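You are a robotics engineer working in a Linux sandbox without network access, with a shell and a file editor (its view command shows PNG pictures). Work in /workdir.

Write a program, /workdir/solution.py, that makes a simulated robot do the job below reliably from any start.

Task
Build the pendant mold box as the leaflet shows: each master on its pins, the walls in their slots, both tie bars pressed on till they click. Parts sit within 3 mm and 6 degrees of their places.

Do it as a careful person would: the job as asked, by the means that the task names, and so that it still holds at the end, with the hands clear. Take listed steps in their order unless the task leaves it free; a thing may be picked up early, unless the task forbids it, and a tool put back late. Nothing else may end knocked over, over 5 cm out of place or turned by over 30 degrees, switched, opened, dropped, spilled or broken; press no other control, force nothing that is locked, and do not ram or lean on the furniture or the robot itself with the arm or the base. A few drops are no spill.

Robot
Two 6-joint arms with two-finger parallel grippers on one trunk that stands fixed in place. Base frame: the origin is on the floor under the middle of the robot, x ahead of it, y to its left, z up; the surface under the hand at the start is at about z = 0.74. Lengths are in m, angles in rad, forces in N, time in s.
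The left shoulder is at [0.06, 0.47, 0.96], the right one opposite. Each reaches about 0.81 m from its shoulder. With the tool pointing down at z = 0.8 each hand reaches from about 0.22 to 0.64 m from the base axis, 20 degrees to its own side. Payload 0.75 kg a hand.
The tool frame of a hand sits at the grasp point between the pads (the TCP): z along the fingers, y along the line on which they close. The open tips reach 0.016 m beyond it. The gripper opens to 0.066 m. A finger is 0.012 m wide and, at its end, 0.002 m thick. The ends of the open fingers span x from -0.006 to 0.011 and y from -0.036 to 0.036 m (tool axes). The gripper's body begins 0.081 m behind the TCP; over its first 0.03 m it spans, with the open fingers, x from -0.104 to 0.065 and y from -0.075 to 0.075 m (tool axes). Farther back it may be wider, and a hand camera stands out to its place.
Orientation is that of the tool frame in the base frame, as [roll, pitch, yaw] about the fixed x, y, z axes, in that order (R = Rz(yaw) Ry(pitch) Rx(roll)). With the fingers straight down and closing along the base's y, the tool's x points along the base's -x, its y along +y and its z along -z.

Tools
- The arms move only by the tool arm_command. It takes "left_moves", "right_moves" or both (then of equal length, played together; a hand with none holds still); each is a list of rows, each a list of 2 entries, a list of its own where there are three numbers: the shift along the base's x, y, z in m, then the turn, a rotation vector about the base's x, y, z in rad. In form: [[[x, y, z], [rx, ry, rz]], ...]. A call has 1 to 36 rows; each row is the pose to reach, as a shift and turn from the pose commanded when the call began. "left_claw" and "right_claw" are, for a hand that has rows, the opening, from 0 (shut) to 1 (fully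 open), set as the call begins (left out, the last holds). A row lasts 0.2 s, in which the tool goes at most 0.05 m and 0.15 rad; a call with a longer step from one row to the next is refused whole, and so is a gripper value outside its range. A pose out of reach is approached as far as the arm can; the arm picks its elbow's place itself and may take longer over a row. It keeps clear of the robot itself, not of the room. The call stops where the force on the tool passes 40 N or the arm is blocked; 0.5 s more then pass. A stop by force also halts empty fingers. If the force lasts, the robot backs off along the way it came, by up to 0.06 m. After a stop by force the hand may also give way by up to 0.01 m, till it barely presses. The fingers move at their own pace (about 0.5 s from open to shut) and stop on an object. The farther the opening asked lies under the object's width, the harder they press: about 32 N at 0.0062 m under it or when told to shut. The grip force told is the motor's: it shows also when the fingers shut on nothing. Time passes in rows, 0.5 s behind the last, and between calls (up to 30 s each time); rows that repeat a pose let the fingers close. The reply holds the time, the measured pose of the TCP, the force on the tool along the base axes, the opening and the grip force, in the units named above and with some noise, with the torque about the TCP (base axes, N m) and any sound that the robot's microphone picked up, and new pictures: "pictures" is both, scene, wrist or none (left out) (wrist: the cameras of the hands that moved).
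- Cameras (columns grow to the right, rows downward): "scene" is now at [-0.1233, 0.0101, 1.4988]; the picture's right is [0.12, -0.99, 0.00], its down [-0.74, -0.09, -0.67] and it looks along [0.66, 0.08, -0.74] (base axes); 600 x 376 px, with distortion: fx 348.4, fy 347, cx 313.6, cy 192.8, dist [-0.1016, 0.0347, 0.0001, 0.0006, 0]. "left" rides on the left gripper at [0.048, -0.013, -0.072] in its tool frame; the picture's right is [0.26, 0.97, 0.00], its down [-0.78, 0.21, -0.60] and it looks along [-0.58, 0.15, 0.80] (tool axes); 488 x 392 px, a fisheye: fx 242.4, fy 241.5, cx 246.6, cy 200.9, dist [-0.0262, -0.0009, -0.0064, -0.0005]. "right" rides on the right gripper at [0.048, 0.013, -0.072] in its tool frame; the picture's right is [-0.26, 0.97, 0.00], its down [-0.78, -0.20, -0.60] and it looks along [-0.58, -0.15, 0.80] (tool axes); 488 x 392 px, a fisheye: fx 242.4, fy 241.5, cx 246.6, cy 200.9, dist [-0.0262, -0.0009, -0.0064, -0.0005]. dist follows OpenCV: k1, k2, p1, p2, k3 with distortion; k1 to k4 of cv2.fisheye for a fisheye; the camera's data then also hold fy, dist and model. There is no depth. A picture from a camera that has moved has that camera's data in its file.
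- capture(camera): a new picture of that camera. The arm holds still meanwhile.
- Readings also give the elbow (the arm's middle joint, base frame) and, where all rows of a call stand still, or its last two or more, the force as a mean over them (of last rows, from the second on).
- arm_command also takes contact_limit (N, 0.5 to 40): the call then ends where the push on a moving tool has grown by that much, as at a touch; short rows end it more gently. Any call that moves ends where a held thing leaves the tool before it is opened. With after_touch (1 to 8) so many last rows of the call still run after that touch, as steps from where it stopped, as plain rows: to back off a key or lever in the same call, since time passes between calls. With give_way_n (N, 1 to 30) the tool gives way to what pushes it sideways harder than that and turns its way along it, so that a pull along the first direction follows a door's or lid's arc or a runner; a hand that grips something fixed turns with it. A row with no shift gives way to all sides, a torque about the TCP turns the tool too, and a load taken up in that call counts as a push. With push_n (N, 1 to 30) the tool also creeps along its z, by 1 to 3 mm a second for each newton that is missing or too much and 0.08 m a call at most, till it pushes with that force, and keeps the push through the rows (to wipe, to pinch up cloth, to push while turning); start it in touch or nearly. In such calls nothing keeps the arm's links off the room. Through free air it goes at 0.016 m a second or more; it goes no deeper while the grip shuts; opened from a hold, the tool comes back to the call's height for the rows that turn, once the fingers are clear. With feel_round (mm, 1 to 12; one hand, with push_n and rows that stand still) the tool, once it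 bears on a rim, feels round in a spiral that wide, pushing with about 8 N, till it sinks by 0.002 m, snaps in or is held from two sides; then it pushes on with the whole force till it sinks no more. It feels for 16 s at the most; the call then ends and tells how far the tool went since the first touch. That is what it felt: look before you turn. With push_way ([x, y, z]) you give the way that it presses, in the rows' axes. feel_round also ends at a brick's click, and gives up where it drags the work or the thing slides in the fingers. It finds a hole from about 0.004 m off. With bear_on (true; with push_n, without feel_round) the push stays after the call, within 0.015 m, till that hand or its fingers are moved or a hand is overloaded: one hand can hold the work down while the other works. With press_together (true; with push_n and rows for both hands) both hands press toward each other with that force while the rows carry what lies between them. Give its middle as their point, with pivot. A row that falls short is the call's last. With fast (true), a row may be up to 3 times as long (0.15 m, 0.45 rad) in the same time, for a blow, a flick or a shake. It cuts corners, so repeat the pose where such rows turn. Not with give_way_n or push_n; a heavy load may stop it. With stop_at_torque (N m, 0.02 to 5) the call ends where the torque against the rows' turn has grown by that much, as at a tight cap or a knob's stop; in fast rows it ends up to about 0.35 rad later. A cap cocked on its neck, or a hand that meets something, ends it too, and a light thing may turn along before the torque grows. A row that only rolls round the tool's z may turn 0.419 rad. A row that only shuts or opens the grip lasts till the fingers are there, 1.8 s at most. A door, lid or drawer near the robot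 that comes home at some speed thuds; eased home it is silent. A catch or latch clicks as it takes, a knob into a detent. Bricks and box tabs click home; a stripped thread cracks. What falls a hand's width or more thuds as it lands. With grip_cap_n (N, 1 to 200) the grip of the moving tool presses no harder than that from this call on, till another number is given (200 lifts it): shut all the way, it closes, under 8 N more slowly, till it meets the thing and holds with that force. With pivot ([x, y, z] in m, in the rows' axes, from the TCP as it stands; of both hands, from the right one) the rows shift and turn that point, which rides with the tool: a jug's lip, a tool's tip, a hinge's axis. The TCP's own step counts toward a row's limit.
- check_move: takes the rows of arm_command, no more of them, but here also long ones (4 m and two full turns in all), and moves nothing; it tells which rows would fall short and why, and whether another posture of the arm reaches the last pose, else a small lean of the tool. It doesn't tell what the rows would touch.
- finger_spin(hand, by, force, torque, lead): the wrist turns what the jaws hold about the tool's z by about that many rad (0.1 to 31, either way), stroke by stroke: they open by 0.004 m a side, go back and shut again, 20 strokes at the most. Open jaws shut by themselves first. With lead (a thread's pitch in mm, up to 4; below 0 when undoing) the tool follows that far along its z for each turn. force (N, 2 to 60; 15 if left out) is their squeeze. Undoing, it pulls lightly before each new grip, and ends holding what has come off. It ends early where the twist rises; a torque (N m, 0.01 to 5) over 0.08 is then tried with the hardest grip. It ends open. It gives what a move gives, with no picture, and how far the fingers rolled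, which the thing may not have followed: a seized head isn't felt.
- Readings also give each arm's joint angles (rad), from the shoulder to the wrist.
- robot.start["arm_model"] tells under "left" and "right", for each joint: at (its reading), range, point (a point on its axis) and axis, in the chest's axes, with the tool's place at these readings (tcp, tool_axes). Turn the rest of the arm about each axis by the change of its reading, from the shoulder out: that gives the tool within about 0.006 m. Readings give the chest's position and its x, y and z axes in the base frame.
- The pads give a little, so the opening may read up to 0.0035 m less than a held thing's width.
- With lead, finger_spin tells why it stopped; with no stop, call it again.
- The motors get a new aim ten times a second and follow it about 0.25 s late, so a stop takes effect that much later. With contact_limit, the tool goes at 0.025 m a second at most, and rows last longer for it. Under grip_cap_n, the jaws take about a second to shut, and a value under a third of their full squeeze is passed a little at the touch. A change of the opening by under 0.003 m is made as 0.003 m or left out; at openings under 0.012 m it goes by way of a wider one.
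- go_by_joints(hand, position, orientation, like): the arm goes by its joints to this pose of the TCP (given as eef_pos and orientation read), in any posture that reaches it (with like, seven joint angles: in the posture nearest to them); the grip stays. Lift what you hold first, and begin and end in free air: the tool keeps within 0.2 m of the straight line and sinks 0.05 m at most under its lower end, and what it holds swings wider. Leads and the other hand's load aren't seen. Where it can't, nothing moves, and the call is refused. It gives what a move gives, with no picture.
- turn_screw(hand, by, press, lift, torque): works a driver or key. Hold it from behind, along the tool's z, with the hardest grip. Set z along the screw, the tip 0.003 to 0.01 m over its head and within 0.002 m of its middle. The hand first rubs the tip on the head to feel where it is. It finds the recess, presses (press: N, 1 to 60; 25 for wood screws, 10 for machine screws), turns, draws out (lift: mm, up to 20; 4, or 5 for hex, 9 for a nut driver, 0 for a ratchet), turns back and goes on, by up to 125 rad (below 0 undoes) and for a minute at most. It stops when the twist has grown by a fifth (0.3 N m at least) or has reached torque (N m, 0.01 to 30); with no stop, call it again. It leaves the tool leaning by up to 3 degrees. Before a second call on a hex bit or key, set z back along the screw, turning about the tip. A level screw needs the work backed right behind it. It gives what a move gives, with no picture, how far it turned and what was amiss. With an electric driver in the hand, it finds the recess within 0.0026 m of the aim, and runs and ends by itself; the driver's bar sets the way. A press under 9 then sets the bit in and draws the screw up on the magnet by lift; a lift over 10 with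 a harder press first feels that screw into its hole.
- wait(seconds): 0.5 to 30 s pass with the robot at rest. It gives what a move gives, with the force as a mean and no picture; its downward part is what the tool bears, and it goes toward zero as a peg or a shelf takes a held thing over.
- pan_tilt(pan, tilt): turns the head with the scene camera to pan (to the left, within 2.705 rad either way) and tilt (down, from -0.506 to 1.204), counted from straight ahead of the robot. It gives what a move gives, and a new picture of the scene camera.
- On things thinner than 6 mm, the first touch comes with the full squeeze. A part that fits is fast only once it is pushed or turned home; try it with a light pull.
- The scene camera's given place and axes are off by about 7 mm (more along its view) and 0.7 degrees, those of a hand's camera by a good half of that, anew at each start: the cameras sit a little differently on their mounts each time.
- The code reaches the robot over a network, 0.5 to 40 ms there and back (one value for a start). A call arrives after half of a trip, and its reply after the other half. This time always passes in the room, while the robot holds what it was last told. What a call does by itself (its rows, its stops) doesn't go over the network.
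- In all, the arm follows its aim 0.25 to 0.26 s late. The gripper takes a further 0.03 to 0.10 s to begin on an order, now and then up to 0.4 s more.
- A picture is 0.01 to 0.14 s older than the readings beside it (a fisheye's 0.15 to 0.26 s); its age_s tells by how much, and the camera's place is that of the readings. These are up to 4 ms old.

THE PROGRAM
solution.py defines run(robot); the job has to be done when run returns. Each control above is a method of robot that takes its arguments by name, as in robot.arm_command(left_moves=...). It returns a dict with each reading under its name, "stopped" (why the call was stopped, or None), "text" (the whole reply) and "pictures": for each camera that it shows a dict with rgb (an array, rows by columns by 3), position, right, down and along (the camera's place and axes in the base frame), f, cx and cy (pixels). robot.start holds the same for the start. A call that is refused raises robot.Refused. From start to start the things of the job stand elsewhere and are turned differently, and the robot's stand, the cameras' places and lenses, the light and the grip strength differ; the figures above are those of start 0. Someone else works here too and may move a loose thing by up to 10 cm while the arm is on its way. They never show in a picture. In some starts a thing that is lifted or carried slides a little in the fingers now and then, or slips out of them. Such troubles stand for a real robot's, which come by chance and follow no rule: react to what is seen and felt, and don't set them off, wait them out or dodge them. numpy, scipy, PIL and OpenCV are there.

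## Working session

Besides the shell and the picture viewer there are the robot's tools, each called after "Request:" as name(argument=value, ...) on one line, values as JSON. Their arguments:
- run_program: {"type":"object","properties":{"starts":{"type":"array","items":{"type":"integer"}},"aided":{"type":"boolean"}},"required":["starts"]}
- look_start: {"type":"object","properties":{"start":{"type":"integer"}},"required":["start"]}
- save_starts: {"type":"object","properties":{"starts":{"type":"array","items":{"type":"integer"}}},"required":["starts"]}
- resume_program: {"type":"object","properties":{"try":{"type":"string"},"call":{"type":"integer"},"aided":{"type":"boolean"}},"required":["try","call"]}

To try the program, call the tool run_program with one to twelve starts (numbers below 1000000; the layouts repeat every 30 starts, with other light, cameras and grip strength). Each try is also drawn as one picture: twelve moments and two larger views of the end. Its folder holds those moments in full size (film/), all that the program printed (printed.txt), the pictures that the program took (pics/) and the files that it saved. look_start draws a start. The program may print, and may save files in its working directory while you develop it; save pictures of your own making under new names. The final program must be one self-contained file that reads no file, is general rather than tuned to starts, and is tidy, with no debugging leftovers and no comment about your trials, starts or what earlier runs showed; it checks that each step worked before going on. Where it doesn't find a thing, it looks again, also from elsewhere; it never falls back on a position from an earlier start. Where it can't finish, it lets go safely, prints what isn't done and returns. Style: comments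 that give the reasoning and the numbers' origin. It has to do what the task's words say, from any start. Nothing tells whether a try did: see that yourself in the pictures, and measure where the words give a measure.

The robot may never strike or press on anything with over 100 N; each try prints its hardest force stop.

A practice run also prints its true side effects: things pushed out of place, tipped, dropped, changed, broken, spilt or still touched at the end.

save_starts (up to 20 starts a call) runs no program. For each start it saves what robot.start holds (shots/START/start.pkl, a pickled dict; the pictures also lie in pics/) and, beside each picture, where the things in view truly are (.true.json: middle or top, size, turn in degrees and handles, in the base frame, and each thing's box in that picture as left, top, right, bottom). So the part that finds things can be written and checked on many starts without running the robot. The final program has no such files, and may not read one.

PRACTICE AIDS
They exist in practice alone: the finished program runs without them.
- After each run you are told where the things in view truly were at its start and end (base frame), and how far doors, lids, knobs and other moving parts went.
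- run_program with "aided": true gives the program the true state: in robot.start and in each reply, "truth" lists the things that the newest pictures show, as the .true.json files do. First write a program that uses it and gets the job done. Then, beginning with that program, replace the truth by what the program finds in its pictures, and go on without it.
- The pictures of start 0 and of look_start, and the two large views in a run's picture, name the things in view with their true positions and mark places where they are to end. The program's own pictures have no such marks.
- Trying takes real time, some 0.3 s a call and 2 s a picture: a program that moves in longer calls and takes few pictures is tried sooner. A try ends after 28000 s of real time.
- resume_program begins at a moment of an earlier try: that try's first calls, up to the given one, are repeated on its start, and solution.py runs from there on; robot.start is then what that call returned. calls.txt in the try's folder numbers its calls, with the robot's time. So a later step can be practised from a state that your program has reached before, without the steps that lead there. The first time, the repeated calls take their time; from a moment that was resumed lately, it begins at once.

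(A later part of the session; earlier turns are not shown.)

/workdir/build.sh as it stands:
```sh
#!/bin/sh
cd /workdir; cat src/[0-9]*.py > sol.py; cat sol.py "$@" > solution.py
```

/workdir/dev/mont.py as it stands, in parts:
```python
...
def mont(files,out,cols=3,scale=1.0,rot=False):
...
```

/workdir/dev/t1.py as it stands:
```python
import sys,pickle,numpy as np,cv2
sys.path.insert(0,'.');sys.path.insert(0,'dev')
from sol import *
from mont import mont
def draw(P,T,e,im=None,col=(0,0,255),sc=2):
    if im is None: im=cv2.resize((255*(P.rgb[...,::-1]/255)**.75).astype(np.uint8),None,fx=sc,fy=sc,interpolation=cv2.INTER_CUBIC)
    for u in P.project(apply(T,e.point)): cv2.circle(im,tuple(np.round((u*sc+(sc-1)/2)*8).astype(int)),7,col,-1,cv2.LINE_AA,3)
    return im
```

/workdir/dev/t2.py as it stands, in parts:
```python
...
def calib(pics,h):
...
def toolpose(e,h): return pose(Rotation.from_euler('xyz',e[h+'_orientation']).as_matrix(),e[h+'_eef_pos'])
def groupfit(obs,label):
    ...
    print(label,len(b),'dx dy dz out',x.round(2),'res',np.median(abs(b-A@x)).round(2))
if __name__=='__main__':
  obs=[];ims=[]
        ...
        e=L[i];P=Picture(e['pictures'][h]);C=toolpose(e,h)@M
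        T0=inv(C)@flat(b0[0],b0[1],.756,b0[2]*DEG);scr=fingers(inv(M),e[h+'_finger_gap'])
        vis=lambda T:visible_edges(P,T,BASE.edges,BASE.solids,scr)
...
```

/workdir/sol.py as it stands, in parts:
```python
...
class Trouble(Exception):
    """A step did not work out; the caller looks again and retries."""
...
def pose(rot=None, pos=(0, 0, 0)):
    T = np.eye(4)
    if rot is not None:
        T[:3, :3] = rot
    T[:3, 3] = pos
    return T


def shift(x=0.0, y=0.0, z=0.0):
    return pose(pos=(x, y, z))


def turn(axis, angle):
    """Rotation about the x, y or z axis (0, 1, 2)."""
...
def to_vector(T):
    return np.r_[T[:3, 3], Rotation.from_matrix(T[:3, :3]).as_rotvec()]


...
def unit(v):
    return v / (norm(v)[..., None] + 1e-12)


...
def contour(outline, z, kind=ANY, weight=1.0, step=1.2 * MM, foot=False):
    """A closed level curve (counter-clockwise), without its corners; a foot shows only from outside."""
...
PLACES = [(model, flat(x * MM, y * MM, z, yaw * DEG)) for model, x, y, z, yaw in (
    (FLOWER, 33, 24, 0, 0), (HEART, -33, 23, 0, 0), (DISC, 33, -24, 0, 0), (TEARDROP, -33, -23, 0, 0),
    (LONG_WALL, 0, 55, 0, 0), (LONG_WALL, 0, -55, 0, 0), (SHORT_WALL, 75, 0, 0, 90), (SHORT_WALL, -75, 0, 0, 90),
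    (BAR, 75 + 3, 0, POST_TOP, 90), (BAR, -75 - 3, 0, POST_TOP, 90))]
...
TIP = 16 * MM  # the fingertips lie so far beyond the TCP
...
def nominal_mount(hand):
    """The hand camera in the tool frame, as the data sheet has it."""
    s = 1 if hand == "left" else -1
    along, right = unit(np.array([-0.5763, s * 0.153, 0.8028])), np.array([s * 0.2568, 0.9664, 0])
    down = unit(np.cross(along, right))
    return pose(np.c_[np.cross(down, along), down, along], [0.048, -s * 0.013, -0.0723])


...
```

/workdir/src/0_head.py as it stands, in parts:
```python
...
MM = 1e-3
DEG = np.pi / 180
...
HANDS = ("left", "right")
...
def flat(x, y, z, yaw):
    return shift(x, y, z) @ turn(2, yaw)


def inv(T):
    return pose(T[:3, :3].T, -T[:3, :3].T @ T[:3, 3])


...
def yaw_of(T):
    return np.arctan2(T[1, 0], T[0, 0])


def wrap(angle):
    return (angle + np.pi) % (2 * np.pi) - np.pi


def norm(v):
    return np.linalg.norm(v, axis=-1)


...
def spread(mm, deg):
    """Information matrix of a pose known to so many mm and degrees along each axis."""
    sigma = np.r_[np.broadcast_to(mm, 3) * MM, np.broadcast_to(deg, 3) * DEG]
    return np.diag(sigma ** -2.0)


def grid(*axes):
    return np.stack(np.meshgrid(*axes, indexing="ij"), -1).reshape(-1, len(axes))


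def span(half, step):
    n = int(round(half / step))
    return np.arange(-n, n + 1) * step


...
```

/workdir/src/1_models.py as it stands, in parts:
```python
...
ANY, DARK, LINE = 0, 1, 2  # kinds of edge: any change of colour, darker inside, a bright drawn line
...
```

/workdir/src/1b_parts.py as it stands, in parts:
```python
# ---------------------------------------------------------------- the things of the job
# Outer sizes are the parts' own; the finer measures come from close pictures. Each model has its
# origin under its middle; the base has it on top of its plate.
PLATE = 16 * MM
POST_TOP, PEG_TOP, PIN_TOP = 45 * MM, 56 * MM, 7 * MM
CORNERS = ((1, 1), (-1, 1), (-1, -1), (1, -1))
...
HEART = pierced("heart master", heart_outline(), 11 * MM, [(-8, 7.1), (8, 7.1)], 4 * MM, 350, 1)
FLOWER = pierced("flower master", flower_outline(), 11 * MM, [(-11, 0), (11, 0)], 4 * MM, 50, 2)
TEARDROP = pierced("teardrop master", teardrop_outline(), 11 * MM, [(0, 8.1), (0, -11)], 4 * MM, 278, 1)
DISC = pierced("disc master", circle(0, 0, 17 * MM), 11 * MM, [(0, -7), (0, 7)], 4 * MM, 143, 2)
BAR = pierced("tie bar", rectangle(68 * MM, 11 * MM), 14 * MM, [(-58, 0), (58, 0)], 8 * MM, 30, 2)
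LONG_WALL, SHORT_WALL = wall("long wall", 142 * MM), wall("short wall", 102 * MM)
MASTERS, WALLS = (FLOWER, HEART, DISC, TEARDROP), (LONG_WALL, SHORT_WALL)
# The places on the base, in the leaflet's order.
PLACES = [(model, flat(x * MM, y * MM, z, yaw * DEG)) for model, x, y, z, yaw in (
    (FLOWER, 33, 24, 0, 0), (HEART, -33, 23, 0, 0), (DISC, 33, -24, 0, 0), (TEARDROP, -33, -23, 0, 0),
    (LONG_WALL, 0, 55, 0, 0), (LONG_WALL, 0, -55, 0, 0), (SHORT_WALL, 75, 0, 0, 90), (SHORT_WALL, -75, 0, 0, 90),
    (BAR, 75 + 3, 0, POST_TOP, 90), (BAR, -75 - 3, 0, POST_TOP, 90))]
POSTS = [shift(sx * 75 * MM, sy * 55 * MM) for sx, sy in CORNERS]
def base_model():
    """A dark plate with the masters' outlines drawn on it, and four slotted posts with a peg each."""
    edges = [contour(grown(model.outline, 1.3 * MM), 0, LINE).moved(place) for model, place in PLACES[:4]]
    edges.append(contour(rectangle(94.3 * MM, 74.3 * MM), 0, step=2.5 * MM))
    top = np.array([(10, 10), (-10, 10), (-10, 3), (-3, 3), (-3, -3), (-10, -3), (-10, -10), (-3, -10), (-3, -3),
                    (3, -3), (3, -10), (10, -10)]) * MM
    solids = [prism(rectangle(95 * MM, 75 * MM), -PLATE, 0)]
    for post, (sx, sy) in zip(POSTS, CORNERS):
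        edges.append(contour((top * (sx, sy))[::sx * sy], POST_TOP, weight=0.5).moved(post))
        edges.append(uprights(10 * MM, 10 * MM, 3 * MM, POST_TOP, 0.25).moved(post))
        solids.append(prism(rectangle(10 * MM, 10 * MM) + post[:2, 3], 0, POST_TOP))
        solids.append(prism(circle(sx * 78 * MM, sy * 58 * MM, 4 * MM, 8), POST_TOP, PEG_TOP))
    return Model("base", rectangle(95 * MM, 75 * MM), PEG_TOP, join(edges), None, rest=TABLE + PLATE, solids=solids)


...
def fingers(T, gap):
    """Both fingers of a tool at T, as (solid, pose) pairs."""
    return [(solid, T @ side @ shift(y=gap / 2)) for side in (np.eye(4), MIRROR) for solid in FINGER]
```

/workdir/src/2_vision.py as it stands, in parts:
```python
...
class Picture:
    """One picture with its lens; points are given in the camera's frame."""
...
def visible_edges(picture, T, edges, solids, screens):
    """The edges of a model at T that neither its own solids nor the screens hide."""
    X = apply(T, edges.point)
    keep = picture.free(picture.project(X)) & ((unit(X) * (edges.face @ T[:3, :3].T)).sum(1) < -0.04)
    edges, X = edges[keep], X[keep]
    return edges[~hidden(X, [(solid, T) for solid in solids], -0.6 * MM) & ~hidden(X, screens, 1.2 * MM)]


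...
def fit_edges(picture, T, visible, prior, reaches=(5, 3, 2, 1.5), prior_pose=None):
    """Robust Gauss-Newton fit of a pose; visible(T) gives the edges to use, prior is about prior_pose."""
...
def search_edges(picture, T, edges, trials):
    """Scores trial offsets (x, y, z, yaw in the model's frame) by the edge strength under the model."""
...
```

View /workdir/v/m2.png

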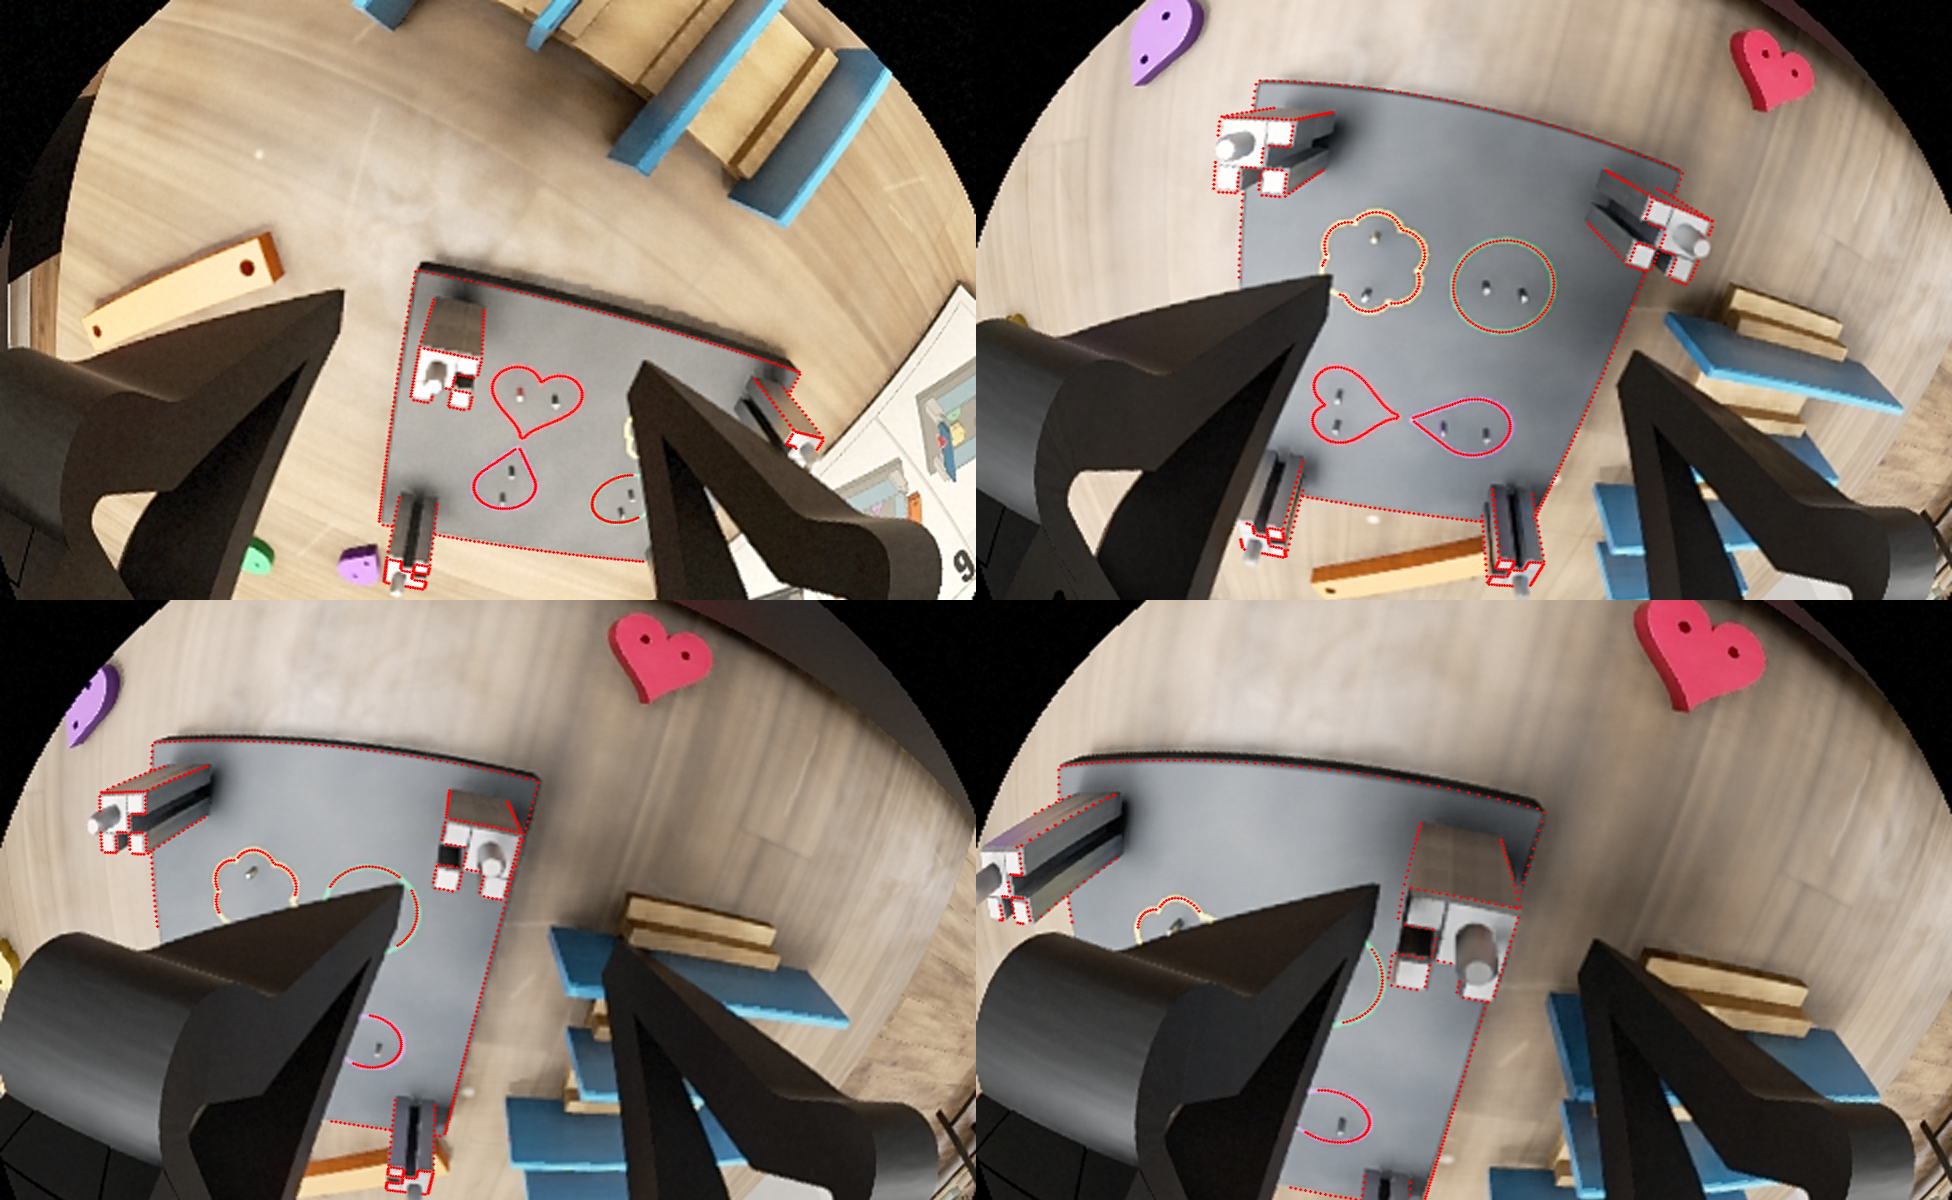

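```bash
cd /workdir && python3 - <<'E'
s=open('src/1b_parts.py').read()
s=s.replace('''    top = np.array([(10, 10), (-10, 10), (-10, 3), (-3, 3), (-3, -3), (-10, -3), (-10, -10), (-3, -10), (-3, -3),
                    (3, -3), (3, -10), (10, -10)]) * MM''','''    a, b = 9.45 * MM, 3.2 * MM  # a post's top and its slots, as the bevels make them look
    top = np.array([(a, a), (-a, a), (-a, b), (-b, b), (-b, -b), (-a, -b), (-a, -a), (-b, -a), (-b, -b), (b, -b),
                    (b, -a), (a, -a)])''')
s=s.replace("POST_TOP, PEG_TOP, PIN_TOP = 45 * MM","POST_TOP, PEG_TOP, PIN_TOP = 44.3 * MM").replace("(BAR, 75 + 3, 0, POST_TOP, 90), (BAR, -75 - 3, 0, POST_TOP, 90)","(BAR, 78, 0, 45, 90), (BAR, -78, 0, 45, 90)").replace("y * MM, z, yaw","y * MM, z * MM, yaw")
open('src/1b_parts.py','w').write(s)
E
./build.sh; cat > dev/t3.py <<'E'
exec(open('dev/t2.py').read().split("if __name__")[0])
import json
L=pickle.load(open('runs/004_start0/log.pkl','rb'));S=pickle.load(open('shots/0/start.pkl','rb'))
Ms={h:calib([(Picture(S['pictures'][h]),.066)],h)[0] for h in HANDS}
tr0=[(HEART,.318,-.134,96),(FLOWER,.368,-.248,166),(TEARDROP,.463,-.062,-5),(DISC,.391,-.110,73),(BAR,.566,-.168,7),(BAR,.298,.062,43),(LONG_WALL,.351,.287,-92),(SHORT_WALL,.401,.286,-92),(LONG_WALL,.451,.284,-92),(SHORT_WALL,.501,.283,-92)]
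obs={};ims=[]
for i in [23,26,29,32,35,4,8,14,18,20]:
    e=L[i];h=list(e['pictures'])[0];M=Ms[h];P=Picture(e['pictures'][h]);C=toolpose(e,h)@M;im=None
    for m,x,y,yaw in tr0:
        T0=inv(C)@flat(x,y,m.rest,yaw*DEG);scr=fingers(inv(M),e[h+'_finger_gap'])
        scr+=[(o.solids[0],inv(C)@flat(a,b,o.rest,c*DEG)) for o,a,b,c in tr0 if (a,b)!=(x,y)]
        vis=lambda T:visible_edges(P,T,m.edges,[] if m in MASTERS else m.solids,scr)
        ed=vis(T0)
        if len(ed)<.3*len(m.edges) or norm(T0[:3,3])>.23: continue
        tr=grid(span(14*MM,1*MM),span(14*MM,1*MM),span(4*MM,4*MM),span(4*DEG,4*DEG))
        sc=search_edges(P,T0,ed[::len(ed)//100+1],tr)
        F=fit_edges(P,T0@flat(*tr[sc.argmax()]),vis,spread([20,20,4],[2,2,5]),(4,3,2,1.5))
        W=C@F.T;print(i,m.name,len(ed),F.count,round(F.share,2),sc.max().round(2),((W[:3,3]-[x,y,m.rest])*1000).round(1),np.degrees([W[0,2],W[1,2],wrap(yaw_of(W)-yaw*DEG)]).round(2),'sd',(np.sqrt(np.diag(np.linalg.inv(F.info+np.eye(6))))/np.r_[[MM]*3,[DEG]*3]).round(2))
        if F.share>.5: obs.setdefault(m,[]).append((P,F.T,vis(F.T)))
        im=draw(P,F.T,vis(F.T),im,(255,0,0) if m in (HEART,BAR) else (0,0,255),3)
    if im is not None and i in (23,26,29,32,35,20): ims.append(im[:700,200:1100])
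mont(ims,'v/m2.png',2,1)
for m,o in obs.items():
    if hasattr(m,'holes'):
        for hl in m.holes: groupfit([(P,T,e[(e.kind==DARK)&(norm(e.point[:,:2]-hl)<.005)]) for P,T,e in o],m.name+str(hl))
    groupfit([(P,T,e[(e.kind==ANY)&(e.point[:,2]>m.height-1e-4)]) for P,T,e in o],m.name+' top')
    groupfit([(P,T,e[(e.kind==ANY)&(e.point[:,2]<1e-4)]) for P,T,e in o],m.name+' foot')
E
python3 dev/t3.py
```

```text
23 heart master 168 160 0.97 0.94 [ 1.7  9.5 -1.6] [-2.07 -1.24 -3.5 ] sd [0.15 0.21 0.32 0.61 0.78 0.31]
23 disc master 157 156 1.0 1.0 [ 5.   5.3 -0.1] [-2.56 -1.6  -3.67] sd [0.32 0.6  0.58 0.51 0.54 1.14]
26 heart master 109 108 0.97 0.99 [ 9.5  9.7 -1.1] [-2.23 -0.88 -3.42] sd [0.8  0.33 0.9  0.97 0.76 0.74]
26 flower master 155 146 0.98 0.97 [ 3.3  6.8 -0.7] [-2.43 -0.74 -2.91] sd [0.24 0.13 0.38 0.71 0.61 0.35]
26 disc master 158 108 1.0 0.95 [12.   6.5  1. ] [-2.73 -1.86 -2.57] sd [1.36 0.3  1.09 0.86 0.66 1.77]
29 heart master 153 140 1.0 0.89 [ 0.4 12.7 -5.7] [-1.78 -1.76 -3.53] sd [0.2  0.24 0.39 1.36 1.02 0.3 ]
29 flower master 161 158 0.99 1.0 [-5.6 10.1 -6.1] [-2.36 -0.72 -2.94] sd [0.33 0.63 0.57 0.47 0.48 0.57]
29 teardrop master 91 81 0.98 0.98 [5.3 4.4 1.5] [-2.59 -1.37 -3.58] sd [2.25 0.72 2.02 1.03 1.13 2.46]
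29 disc master 151 142 0.98 0.97 [ 2.9  8.  -3.8] [-2.48 -1.44 -3.24] sd [0.17 0.27 0.43 0.73 0.85 0.75]
32 teardrop master 152 148 0.99 0.98 [ 3.   8.1 -2.3] [-0.21 -1.4  -3.52] sd [0.29 0.15 0.39 0.91 0.67 0.59]
32 disc master 152 149 1.0 0.99 [-0.2 11.1 -7. ] [-2.4  -0.88 -3.43] sd [0.24 0.13 0.36 0.74 0.61 0.71]
35 tie bar 429 314 0.98 0.97 [ 4.9  6.3 -1.8] [-3.29 -0.83 -3.89] sd [0.06 0.26 0.21 1.08 0.23 0.04]
8 long wall 246 258 0.92 0.88 [  1.1  -5.5 -17.8] [0.26 1.41 1.3 ] sd [0.37 0.69 3.02 0.33 0.48 0.16]
8 short wall 223 210 0.91 0.95 [-5.1 -4.1 -6.4] [5.07 0.5  2.48] sd [0.59 1.28 2.19 0.6  0.66 0.5 ]
20 long wall 221 143 0.73 0.86 [ 0.6 -7.5 -5.8] [-0.05 -0.43  2.14] sd [636.4   45.36  11.54  57.23   5.75   1.  ]
20 short wall 246 230 0.89 0.87 [  6.1  -5.8 -13.5] [-1.08  0.32  2.68] sd [0.46 0.31 1.36 0.21 1.95 0.58]
20 long wall 281 249 0.93 0.91 [ 4.2  1.2 -2.1] [-1.77  0.41  2.9 ] sd [1.29 0.87 1.76 0.42 0.95 0.59]
20 short wall 164 155 0.98 0.97 [2.  0.6 1.8] [-1.41  1.05  2.69] sd [1.44 1.97 2.59 0.99 0.96 0.87]
heart master[-0.008   0.0071] 45 dx dy dz out [-0.04  0.    0.04 -0.23] res 0.07
heart master[0.008  0.0071] 30 dx dy dz out [ 0.05 -0.03  0.15 -0.2 ] res 0.09
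heart master top 238 dx dy dz out [-0.01  0.01  0.01  0.  ] res 0.08
heart master foot 101 dx dy dz out [ 0.04 -0.05  0.05  0.04] res 0.09
disc master[ 0.    -0.007] 53 dx dy dz out [-0.03  0.    0.02 -0.05] res 0.14
disc master[0.    0.007] 60 dx dy dz out [-0.03 -0.15  0.07 -0.06] res 0.12
disc master top 315 dx dy dz out [ 0.01  0.04 -0.02  0.  ] res 0.1
disc master foot 136 dx dy dz out [ 0.01 -0.02  0.68  0.29] res 0.09
flower master[-0.011  0.   ] 30 dx dy dz out [ 0.   -0.04 -0.08 -0.31] res 0.08
flower master[0.011 0.   ] 30 dx dy dz out [-0.02  0.06  0.05 -0.28] res 0.09
flower master top 182 dx dy dz out [-0.    0.   -0.01  0.01] res 0.09
flower master foot 71 dx dy dz out [ 0.1  -0.04  0.16 -0.08] res 0.13
teardrop master[0.     0.0081] 15 dx dy dz out [-0.01  0.09  0.   -0.  ] res 0.04
teardrop master[ 0.    -0.011] 30 dx dy dz out [-0.14  0.07  0.25  0.03] res 0.15
teardrop master top 132 dx dy dz out [ 0.01 -0.05 -0.06  0.01] res 0.11
teardrop master foot 59 dx dy dz out [-0.11 -0.31  0.66 -0.15] res 0.09
tie bar[-0.058  0.   ] 31 dx dy dz out [-0.09 -0.08  0.01  0.08] res 0.1
tie bar[0.058 0.   ] 31 dx dy dz out [ 0.07 -0.08  0.07 -0.1 ] res 0.07
tie bar top 260 dx dy dz out [ 0.06  0.01 -0.2  -0.  ] res 0.15
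long wall top 523 dx dy dz out [ 0.23 -0.04  0.07 -0.07] res 0.25
long wall foot 183 dx dy dz out [-0.34 -0.18 -0.06 -0.21] res 0.22
short wall top 353 dx dy dz out [ 0.14  0.03 -0.01 -0.06] res 0.14
short wall foot 225 dx dy dz out [-0.49 -0.24 -0.02 -0.25] res 0.11
```

View /workdir/v/m2.png

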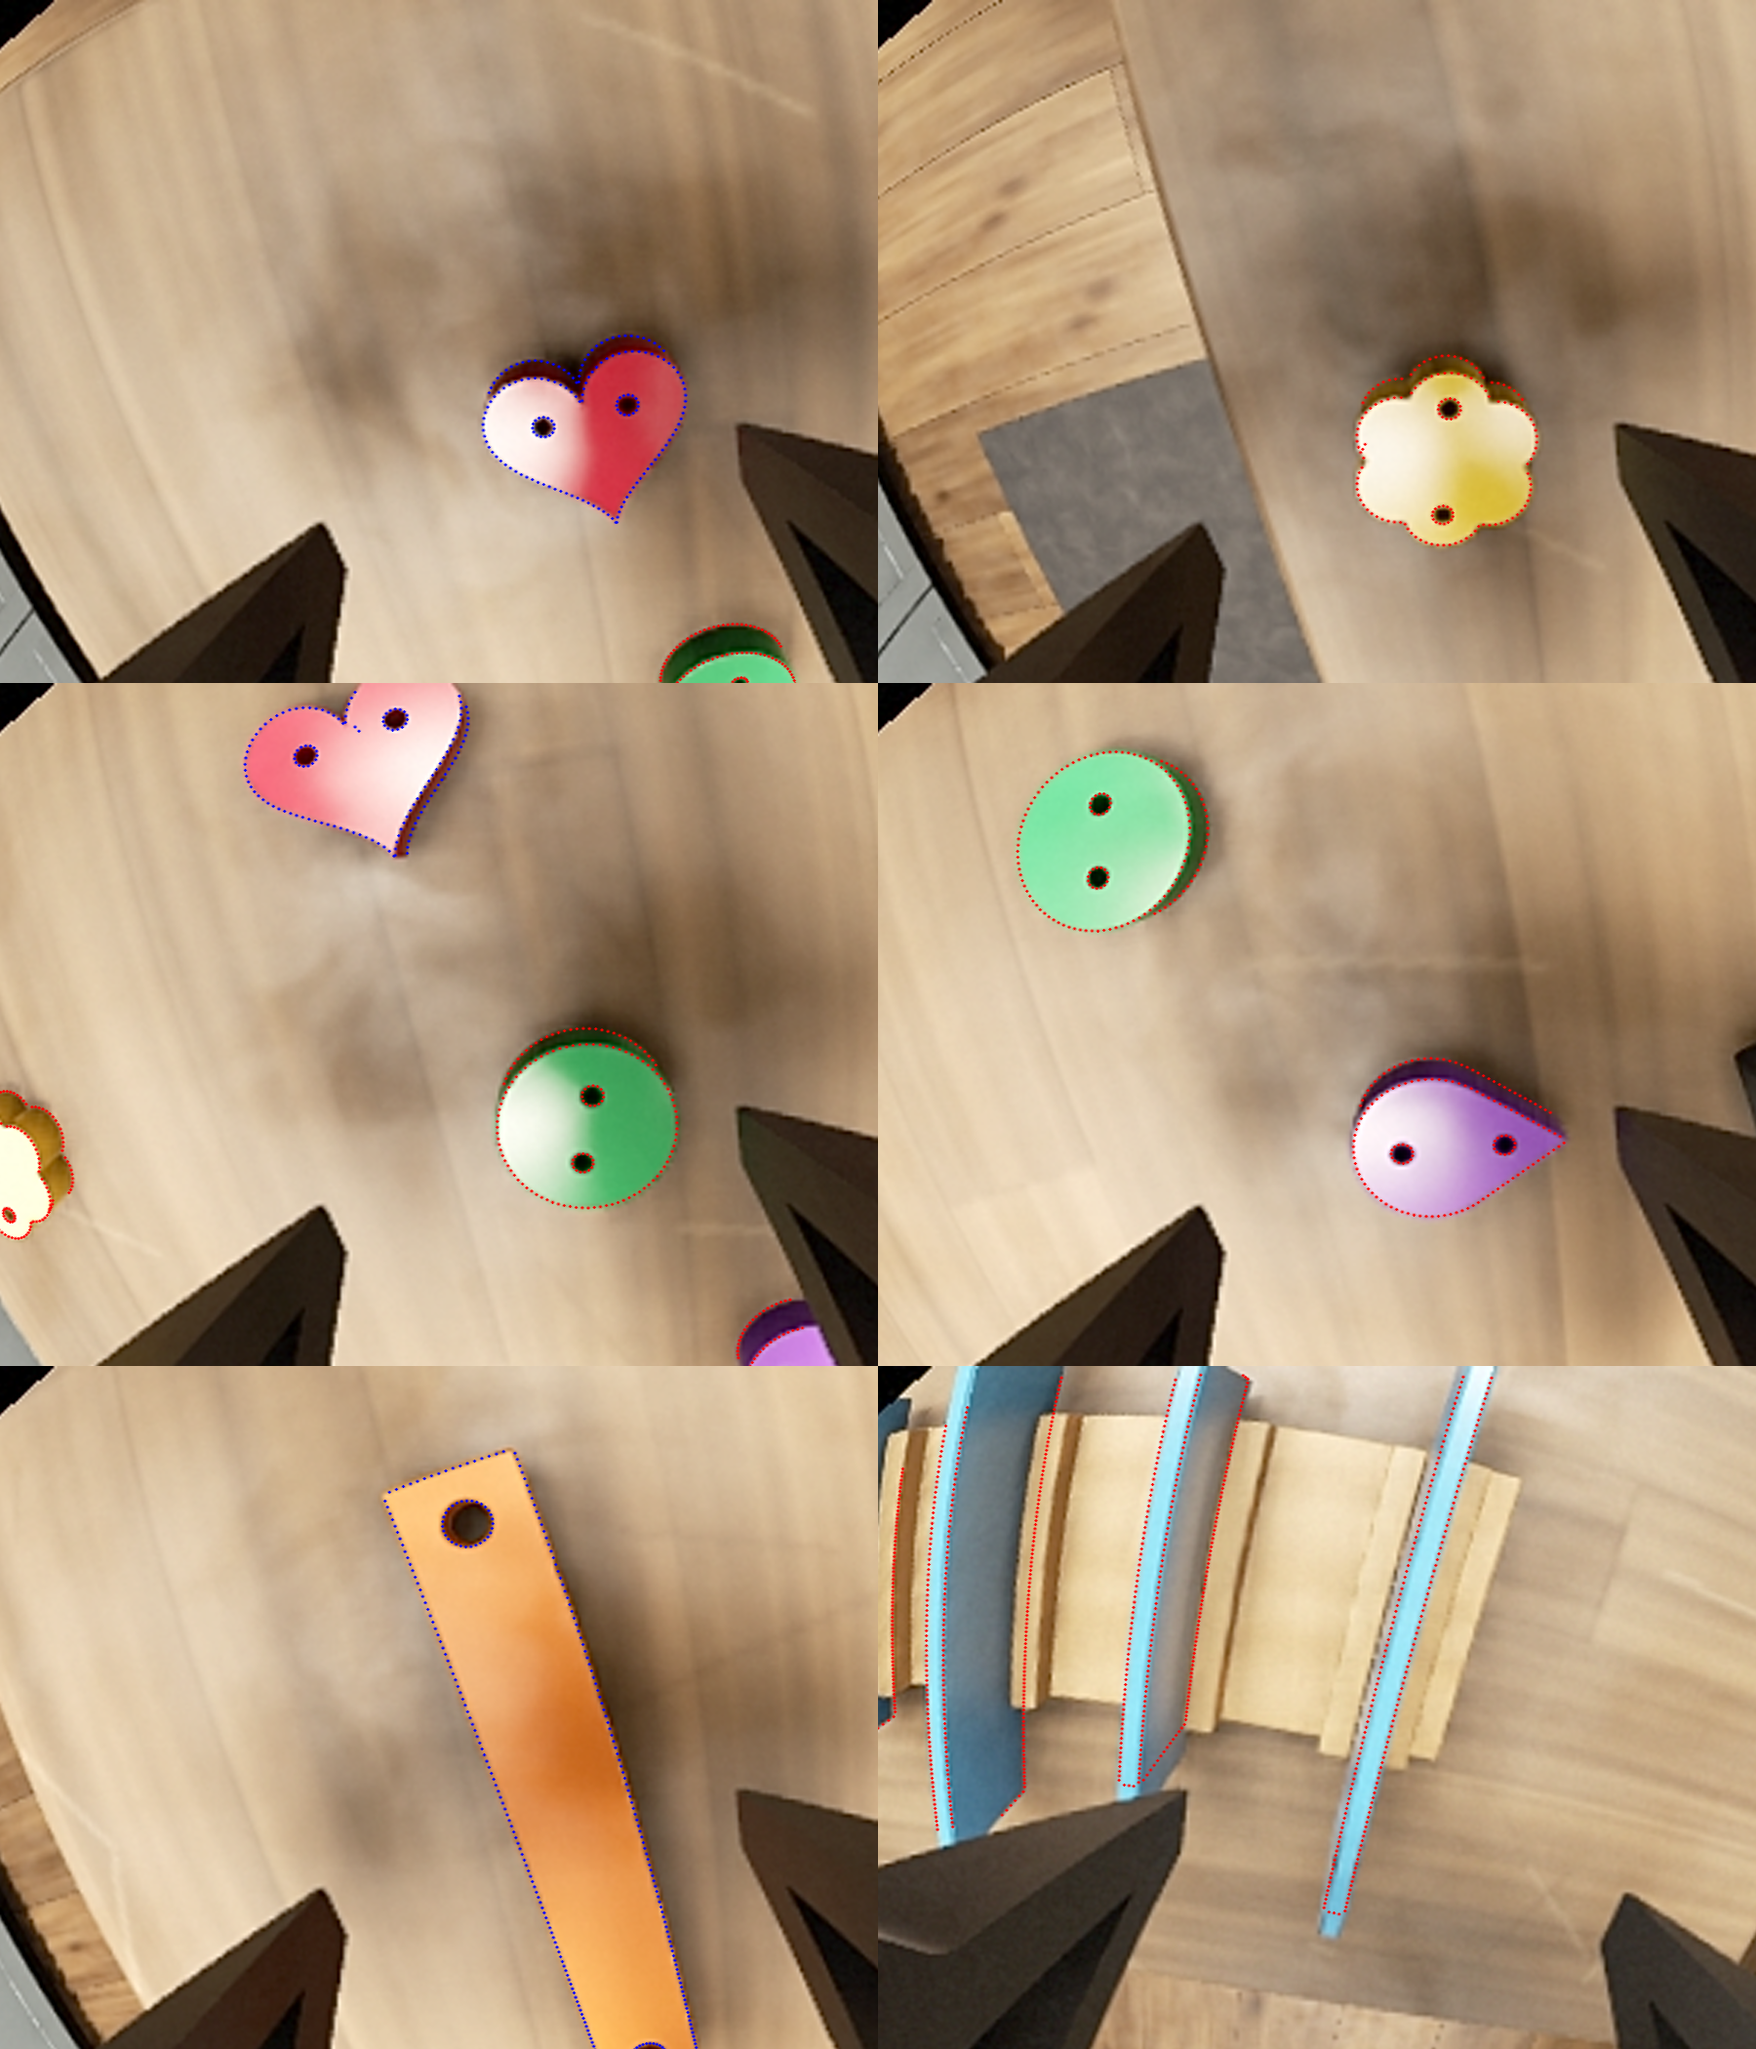

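```bash
cd /workdir && python3 - <<'E'
import pickle,re
seen=set()
for r in ['004_start0','005_start16','006_start16','007_start16','008_start16']:
    for e in pickle.load(open(f'runs/{r}/log.pkl','rb')):
        for l in e['text'].split('\n'):
            k=re.sub(r'[-\d.]+','#',l)
            if k not in seen: seen.add(k); print(l[:400])
        if e['stopped']: print('STOP',e['stopped'])
E
python3 - <<'E'
import sys;sys.path.insert(0,'/workdir')
from sol import *
for m in (HEART,TEARDROP):
  e=contour(m.outline,0,step=.2*MM);P=e.point[:,:2]*1000;N=e.out[:,:2]
  for a in range(0,91,10):
    u=np.array([np.cos(a*DEG),np.sin(a*DEG)]);v=np.array([-u[1],u[0]]);best=None
    for o in np.arange(-12,12.1,.5):
        worst=0
        for d in (-1,0,1):
            I=np.where(abs(P@v-o-d)<5.5)[0];i=I[(P[I]@u).argmax()];j=I[(P[I]@u).argmin()]
            line=unit(P[i]-P[j]);worst=max(worst,np.degrees(np.arccos(min(line@N[i],-line@N[j]))))
        if best is None or worst<best[0]: best=(round(worst),o,((P[i]+P[j])@u/2*u+o*v).round(1),((P[i]-P[j])@u).round(1))
    print(m.name,a,best)
E
```

```text
time: 1.9
left_eef_pos: [0.3148, 0.1603, 1.0367]
left_orientation: [3.124, -0.018, 3.138]
left_wrist_force: [-0.7, 0.4, -0.2]
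left_wrist_torque: [0.04, -0.01, 0.01]
left_finger_gap: 0.0661
left_gripper_force: 0.0
left_joint angles: [0.881, 0.159, 0.0, 1.449, 0.003, 1.56, 0.878]
left_elbow: [0.1271, 0.388, 1.2469]
right_eef_pos: [0.3007, -0.3462, 1.0012]
right_orientation: [3.136, 0.0, 3.138]
right_wrist_force: [1.6, 0.9, 0.6]
right_wrist_torque: [-0.04, -0.02, -0.04]
right_finger_gap: 0.0661
right_gripper_force: 0.1
right_joint angles: [0.471, -0.271, 0.0, 2.056, 0.007, 1.354, 0.473]
right_elbow: [0.0399, -0.4799, 1.265]
right joints allow a turn about the tool's z of: [2.443, -3.491]
chest position: [-0.0001, -0.0001, 0.9601]
chest axes: [[1.0, 0.0, 0.0], [0.0, 1.0, 0.0], [0.0, 0.0, 1.0]]
head pan, tilt: [0.12, 0.838]
left hand out of reach, approached as far as the arm can: row 5 (row 5: the arm is stretched; short by 0.008 m and 0.0 rad)
left joints allow a turn about the tool's z of: [3.665, -2.269]
left_mean force: [0.16, -0.19, 0.86]
right_mean force: [0.0, 0.18, -0.15]
stops so far: 1, the hardest at 44 N
stopped in row 2 (left hand): the force on the tool passed its limit at 44 N (the readings are from after the stop); the commanded pose is now the measured one
STOP stopped in row 2 (left hand): the force on the tool passed its limit at 44 N (the readings are from after the stop); the commanded pose is now the measured one
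STOP stopped in row 2 (left hand): the force on the tool passed its limit at 51 N (the readings are from after the stop); the commanded pose is now the measured one
left hand out of reach, approached as far as the arm can: row 5 (row 5: joint 2 at its end (1 is at the shoulder); short by 0.007 m and 0.0 rad)
heart master 0 (0, np.float64(3.5), array([0. , 3.5]), np.float64(38.0))
heart master 10 (4, np.float64(5.5), array([0.4, 5.7]), np.float64(37.7))
heart master 20 (12, np.float64(8.5), array([-0.4,  8.9]), np.float64(36.8))
heart master 30 (16, np.float64(6.5), array([0. , 7.5]), np.float64(35.4))
heart master 40 (12, np.float64(-5.5), array([ 7.6, -0.8]), np.float64(32.6))
heart master 50 (7, np.float64(3.0), array([1.1, 6. ]), np.float64(32.1))
heart master 60 (19, np.float64(3.0), array([-0.3,  5.4]), np.float64(31.7))
heart master 70 (34, np.float64(3.5), array([-2.2,  4.1]), np.float64(30.5))
heart master 80 (40, np.float64(-4.0), array([4.1, 0.4]), np.float64(35.2))
heart master 90 (44, np.float64(-4.0), array([4. , 0.2]), np.float64(33.9))
teardrop master 0 (1, np.float64(-1.0), array([-0., -1.]), np.float64(29.0))
teardrop master 10 (1, np.float64(-10.0), array([  0.8, -10. ]), np.float64(29.0))
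teardrop master 20 (1, np.float64(-1.0), array([-1.4, -1.6]), np.float64(29.0))
teardrop master 30 (1, np.float64(-0.5), array([-2.1, -1.8]), np.float64(29.0))
teardrop master 40 (7, np.float64(-10.0), array([ 3.8, -9.9]), np.float64(29.1))
teardrop master 50 (15, np.float64(-11.0), array([  5.8, -10.2]), np.float64(29.2))
teardrop master 60 (25, np.float64(-12.0), array([ 8.1, -9.9]), np.float64(28.9))
teardrop master 70 (35, np.float64(-11.0), array([ 8.8, -7.9]), np.float64(30.1))
teardrop master 80 (45, np.float64(-11.5), array([10.6, -6.1]), np.float64(30.3))
teardrop master 90 (49, np.float64(-4.0), array([ 4. , -0.2]), np.float64(39.5))
```

```bash
cd /workdir && cat > src/3_arm.py <<'E'
# ---------------------------------------------------------------- arm kinematics and motion
# Link sizes are those of robot.start["arm_model"]: the upper arm goes 0.3 m up and 0.06 m ahead,
# the forearm is 0.3 m long, and the TCP lies 0.2 m from the wrist.

SHOULDER = {"left": np.array([0.06, 0.47, 0.96]), "right": np.array([0.06, -0.47, 0.96])}
UPPER, CRANK, FORE, WRIST = np.hypot(0.3, 0.06), np.arctan2(0.06, 0.3), 0.3, 0.2
OPENING = 0.066


def forward(hand, q):
    return (shift(*SHOULDER[hand]) @ turn(2, q[0]) @ turn(1, q[1]) @ shift(0.06, 0, 0.3) @ turn(1, q[2])
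            @ shift(z=FORE) @ turn(2, q[3]) @ turn(1, q[4]) @ turn(2, q[5]) @ shift(z=WRIST))


def inverse(hand, T):
    """Joint angles (elbow up) for one pose or an array of them; beyond reach the elbow comes out straight."""
    R = T[..., :3, :3]
    w = T[..., :3, 3] - WRIST * R[..., 2] - SHOULDER[hand]
    bend = np.arccos(np.clip((norm(w) ** 2 - UPPER ** 2 - FORE ** 2) / (2 * UPPER * FORE), -1, 1))
    swing = np.arctan2(w[..., 1], w[..., 0])
    slope = np.arctan2(norm(w[..., :2]), w[..., 2]) + np.arctan2(UPPER * np.sin(bend), FORE + UPPER * np.cos(bend))
    y = np.stack([-np.sin(swing), np.cos(swing), 0 * swing], -1)
    z = np.stack([np.cos(swing) * np.sin(slope), np.sin(swing) * np.sin(slope), np.cos(slope)], -1)
    W = np.stack([np.cross(y, z), y, z], -2) @ R
    return np.stack([swing, slope - bend - CRANK, bend + CRANK, np.arctan2(W[..., 1, 2], W[..., 0, 2]),
                     np.arccos(np.clip(W[..., 2, 2], -1, 1)), np.arctan2(W[..., 2, 1], -W[..., 2, 0])], -1)


def slack(q):
    """How far (rad) a posture stays from the stretched arm and from the joints' ends."""
    return np.min([q[..., 2] - 0.42, 1.19 - q[..., 1], 2.98 - np.abs(q[..., 5]), q[..., 4] - 0.3,
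                   2.15 - q[..., 4], 1.5 - np.abs(q[..., 3])], axis=0)


class Arm:
    """Moves one arm to true poses, in spite of its soft joints.

    A joint comes to rest at command + sag - band * (its direction of travel). Sag and band are
    learnt from every free move and added to the next command. The move then ends on the middle
    of the band, where the joint neither creeps nor pushes.
    """

    # Joint steps below these (0.25 mm at the tool) are left out: the motors don't follow them.
    LEAST = np.array([0.5, 0.5, 0.7, 1.2, 1.2, 2.0]) * 1e-3

    def __init__(self, robot, hand, offset):
        self.robot, self.hand = robot, hand
        self.offset = offset  # true less read joint angles; the Map keeps it up to date
        self.mount = nominal_mount(hand)
        self.held = self.in_hand = None
        self.friction = np.array([[0, 13, -10, 0, 24, 0], [6, 15, 6.5, 3, 5.5, 7]]).T * 1e-3
        self.doubt = np.tile(np.diag([6e-3, 3e-3]) ** 2, (6, 1, 1))
        self.travel, self.heard, self.q = 0.0, "", None
        self.read(robot.start)
        self.command = forward(hand, self.q - self.friction[:, 0])

    def read(self, reply):
        R = Rotation.from_euler("xyz", reply[self.hand + "_orientation"]).as_matrix()
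        self.reading = pose(R, reply[self.hand + "_eef_pos"])
        q = inverse(self.hand, self.reading)
        self.travel += 0 if self.q is None else norm(q - self.q)
        self.q, self.gap = q, reply[self.hand + "_finger_gap"]
        self.force = np.array(reply[self.hand + "_wrist_force"])

    def tool(self, nudge=0):
        return forward(self.hand, self.q + self.offset + nudge)

    def camera(self, nudge=0):
        return self.tool(nudge) @ self.mount

    def send(self, commands, **options):
        """Plays commanded poses, a call for each 24; tells whether they all ran."""
        for first in range(0, len(commands), 24):
            rows = [[(T[:3, 3] - self.command[:3, 3]).tolist(), to_vector(T @ inv(self.command))[3:].tolist()]
                    for T in commands[first:first + 24]]
            reply = self.robot.arm_command(**{self.hand + "_moves": rows}, **options)
            self.read(reply)
            self.heard += reply["text"]
            if reply["stopped"] or "as far as the arm can" in reply["text"]:
                self.command = self.reading  # the robot has done the same
                self.doubt[:, 0, 0] += 4e-3 ** 2
                return False
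            self.command = commands[first:first + 24][-1]
        return True

    def path(self, start, end, step):
        """Joint angles along a straight line, slow at both ends."""
        a, b = forward(self.hand, start), forward(self.hand, end)
        turning = max(np.abs(end - start).max(), abs(end[0] - start[0] - end[5] + start[5]))
        count = int(np.ceil(1.25 * max(norm(b[:3, 3] - a[:3, 3]) / step, turning / 0.1, 0.1)))
        t = np.arange(1, count + 1) / count
        return [inverse(self.hand, pose(forward(self.hand, start + s * (end - start))[:3, :3],
                                        a[:3, 3] + s * (b[:3, 3] - a[:3, 3])))
                for s in t - np.sin(2 * np.pi * t) / (8 * np.pi)]

    def follow(self, targets, step=0.03, free=True, **options):
        """Goes through true tool poses. With free, nothing is touched and the arrival teaches the friction."""
        ends = [inverse(self.hand, T) for T in targets]
        if slack(np.array(ends)).min() < -0.06:
            raise Trouble("a pose is out of the %s arm's reach" % self.hand)
        start, ends = self.q, [q - self.offset for q in ends]
        path = sum((self.path(a, b, step) for a, b in zip([start] + ends, ends)), [])
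        sag, band = self.friction.T
        mark, way, commands = start, np.zeros(6), []
        for q in path:
            moved = np.abs(q - mark) > self.LEAST
            way, mark = np.where(moved, np.sign(q - mark), way), np.where(moved, q, mark)
            commands.append(forward(self.hand, q - sag + band * way))
        commands += [commands[-1]] * 2 + [forward(self.hand, ends[-1] - sag)]
        done = self.send(commands, **options)
        self.doubt += np.diag([3e-3, 1e-3]) ** 2 * min(norm(self.q - start) + 0.01, 1)
        if done and free:
            self.learn(self.q - ends[-1], way, 0.4e-3 + 0.03 * np.abs(ends[-1] - ([start] + path)[-2]))
        return done

    def learn(self, miss, way, noise):
        """One Kalman step for each joint that was driven."""
        for j in np.flatnonzero(way):
            h = np.array([1, -way[j]])
            gain = self.doubt[j] @ h / (h @ self.doubt[j] @ h + (noise[j] + 0.5 * self.LEAST[j]) ** 2)
            self.friction[j] += gain * np.clip(miss[j], -0.012, 0.012)
            self.doubt[j] -= np.outer(gain, h @ self.doubt[j])

    def miss(self, target):
        """Distance from a pose, with turns counted at 50 mm."""
        error = to_vector(inv(self.tool()) @ target)
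        return np.hypot(norm(error[:3]), 0.05 * norm(error[3:]))

    def move(self, *targets, step=0.03, within=3 * MM, **options):
        """A free move, touched up till it ends close enough."""
        for _ in range(4):
            if not self.follow(targets, step, **options):
                raise Trouble("the %s arm was stopped on its way" % self.hand)
            if self.miss(targets[-1]) < within:
                break
            targets, options = targets[-1:], {}

    def claw(self, gap):
        return {self.hand + "_claw": float(np.clip(gap / OPENING, 0, 1))}

    def grip(self, gap):
        self.send([self.command] * 3, **self.claw(gap))


E
./build.sh; cat > dev/lays.py <<'E'
import json,numpy as np
def layout(s):
    T={}
    for c in ['scene','left','right']:
        for t in json.load(open(f'shots/{s}/pics/000_{c}.true.json'))['things']: T[(t['name'],tuple(t['centre']))]=t
    return list(T.values())
E
cat > dev/t4.py <<'E'
import sys;sys.path.insert(0,'.');sys.path.insert(0,'dev')
from sol import *
from lays import layout
q=np.array([-.8,.3,1.3,.2,1.2,-2.]);print(inverse('left',forward('left',q)))
for s in range(30):
    L=layout(s);b=[t for t in L if 'base' in t['name']][0]
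    out=[]
    for pit,hands in (([0],['left']),([0,-12,12],['left']),([0,-12,12,-24,24],['left']),([0,-12,12,-24,24],HANDS),([0,-12,12,-24,24,32,-32],HANDS)):
      for yw in ([0],):
        D=grid(span(.2,.01),span(.2,.01),np.array(yw)*DEG);B=np.array([flat(b['centre'][0]+x,b['centre'][1]+y,.756,b['yaw']*DEG+a) for x,y,a in D]);ok=np.ones(len(D),bool)
        for m,pl in PLACES[4:8]:
            ws=[flat(*t['centre'][:2],.748,t['yaw']*DEG) for t in L if t['name'].startswith(m.name[:4])]
            G=np.array([turn(2,f)@shift(m.radius-.048,0,.045-.02)@turn(1,np.pi)@turn(2,np.pi)@turn(1,p*DEG)@shift(z=-TIP) for f in (0,np.pi) for p in pit])
            any_=np.zeros(len(D),bool)
            for h in hands:
                g=np.any([slack(inverse(h,w@G))>.1 for w in ws],0)
                for f in (0,np.pi):
                    any_|=((slack(inverse(h,B[:,None]@pl@turn(2,f)@G))>.1)&(slack(inverse(h,shift(z=.06)@B[:,None]@pl@turn(2,f)@G))>.1)&g).any(1)
            ok&=any_
        d=np.where(ok,norm(D[:,:2]),9);out.append(f"{d.min()*1000:4.0f} {np.round(D[d.argmin(),:2]*100).astype(int)}".ljust(16))
    print(s,*out)
E
python3 dev/t4.py
```

```text
[-0.8  0.3  1.3  0.2  1.2 -2. ]
0   50 [-4  3]       22 [-2  1]       10 [0 1]         10 [0 1]         10 [-1  0]    
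1   78 [-6  5]       67 [-6  3]       63 [-6  2]       63 [-6  2]       58 [-5  3]    
2  120 [-9  8]      113 [-8  8]      106 [-8  7]      106 [-8  7]      106 [-8  7]    
3  120 [-8  9]      117 [-6 10]      117 [-6 10]      117 [-6 10]      117 [-6 10]    
4  120 [-9  8]       92 [-7  6]       71 [-5  5]       71 [-5  5]       64 [-4  5]    
5  112 [-5 10]       99 [-7  7]       94 [-5  8]       94 [-5  8]       94 [-5  8]    
6   36 [-3  2]       22 [-2  1]       14 [-1  1]       14 [-1  1]       14 [-1  1]    
7   89 [-8  4]       58 [-5  3]       36 [-3  2]       36 [-3  2]       22 [-2  1]    
8  127 [-9  9]      103 [-5  9]       85 [-6  6]       85 [-6  6]       78 [-5  6]    
9    0 [0 0]          0 [0 0]          0 [0 0]          0 [0 0]          0 [0 0]      
10  135 [-9 10]      134 [-6 12]      134 [-6 12]      134 [-6 12]       57 [4 4]      
11   45 [-2  4]       22 [-1  2]       10 [0 1]         10 [0 1]          0 [0 0]      
12    0 [0 0]          0 [0 0]          0 [0 0]          0 [0 0]          0 [0 0]      
13   57 [-4  4]       50 [-4  3]       50 [-4  3]       50 [-4  3]       50 [-4  3]    
14   54 [-5  2]       28 [-2  2]       14 [-1  1]       14 [-1  1]       10 [-1  0]    
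15   71 [-5  5]       50 [-4  3]       42 [-3  3]       42 [-3  3]       36 [-2  3]    
16    0 [0 0]          0 [0 0]          0 [0 0]          0 [0 0]          0 [0 0]      
17   99 [-7  7]       98 [-4  9]       98 [-4  9]       98 [-4  9]       98 [-4  9]    
18  117 [-6 10]       94 [-5  8]       76 [-3  7]       76 [-3  7]        0 [0 0]      
19  164 [-10  13]    164 [-10  13]    164 [-10  13]    164 [-10  13]    164 [-10  13]  
20  120 [-9  8]      114 [-9  7]      114 [-9  7]      114 [-9  7]      114 [-9  7]    
21    0 [0 0]          0 [0 0]          0 [0 0]          0 [0 0]          0 [0 0]      
22   36 [-3  2]       36 [-3  2]       36 [-3  2]       36 [-3  2]       36 [-3  2]    
23   63 [-6  2]       36 [-3  2]       14 [-1  1]       14 [-1  1]       10 [-1  0]    
24   36 [-3  2]       10 [-1  0]        0 [0 0]          0 [0 0]          0 [0 0]      
25  106 [-7  8]       85 [-3  8]       67 [-3  6]       67 [-3  6]       63 [-2  6]    
26   42 [-3  3]       14 [-1  1]        0 [0 0]          0 [0 0]          0 [0 0]      
27   28 [-2  2]       14 [-1  1]        0 [0 0]          0 [0 0]          0 [0 0]      
28   57 [-4  4]       32 [-3  1]       20 [-2  0]       20 [-2  0]       14 [-1  1]    
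29   36 [-3  2]        0 [0 0]          0 [0 0]          0 [0 0]          0 [0 0]      
```

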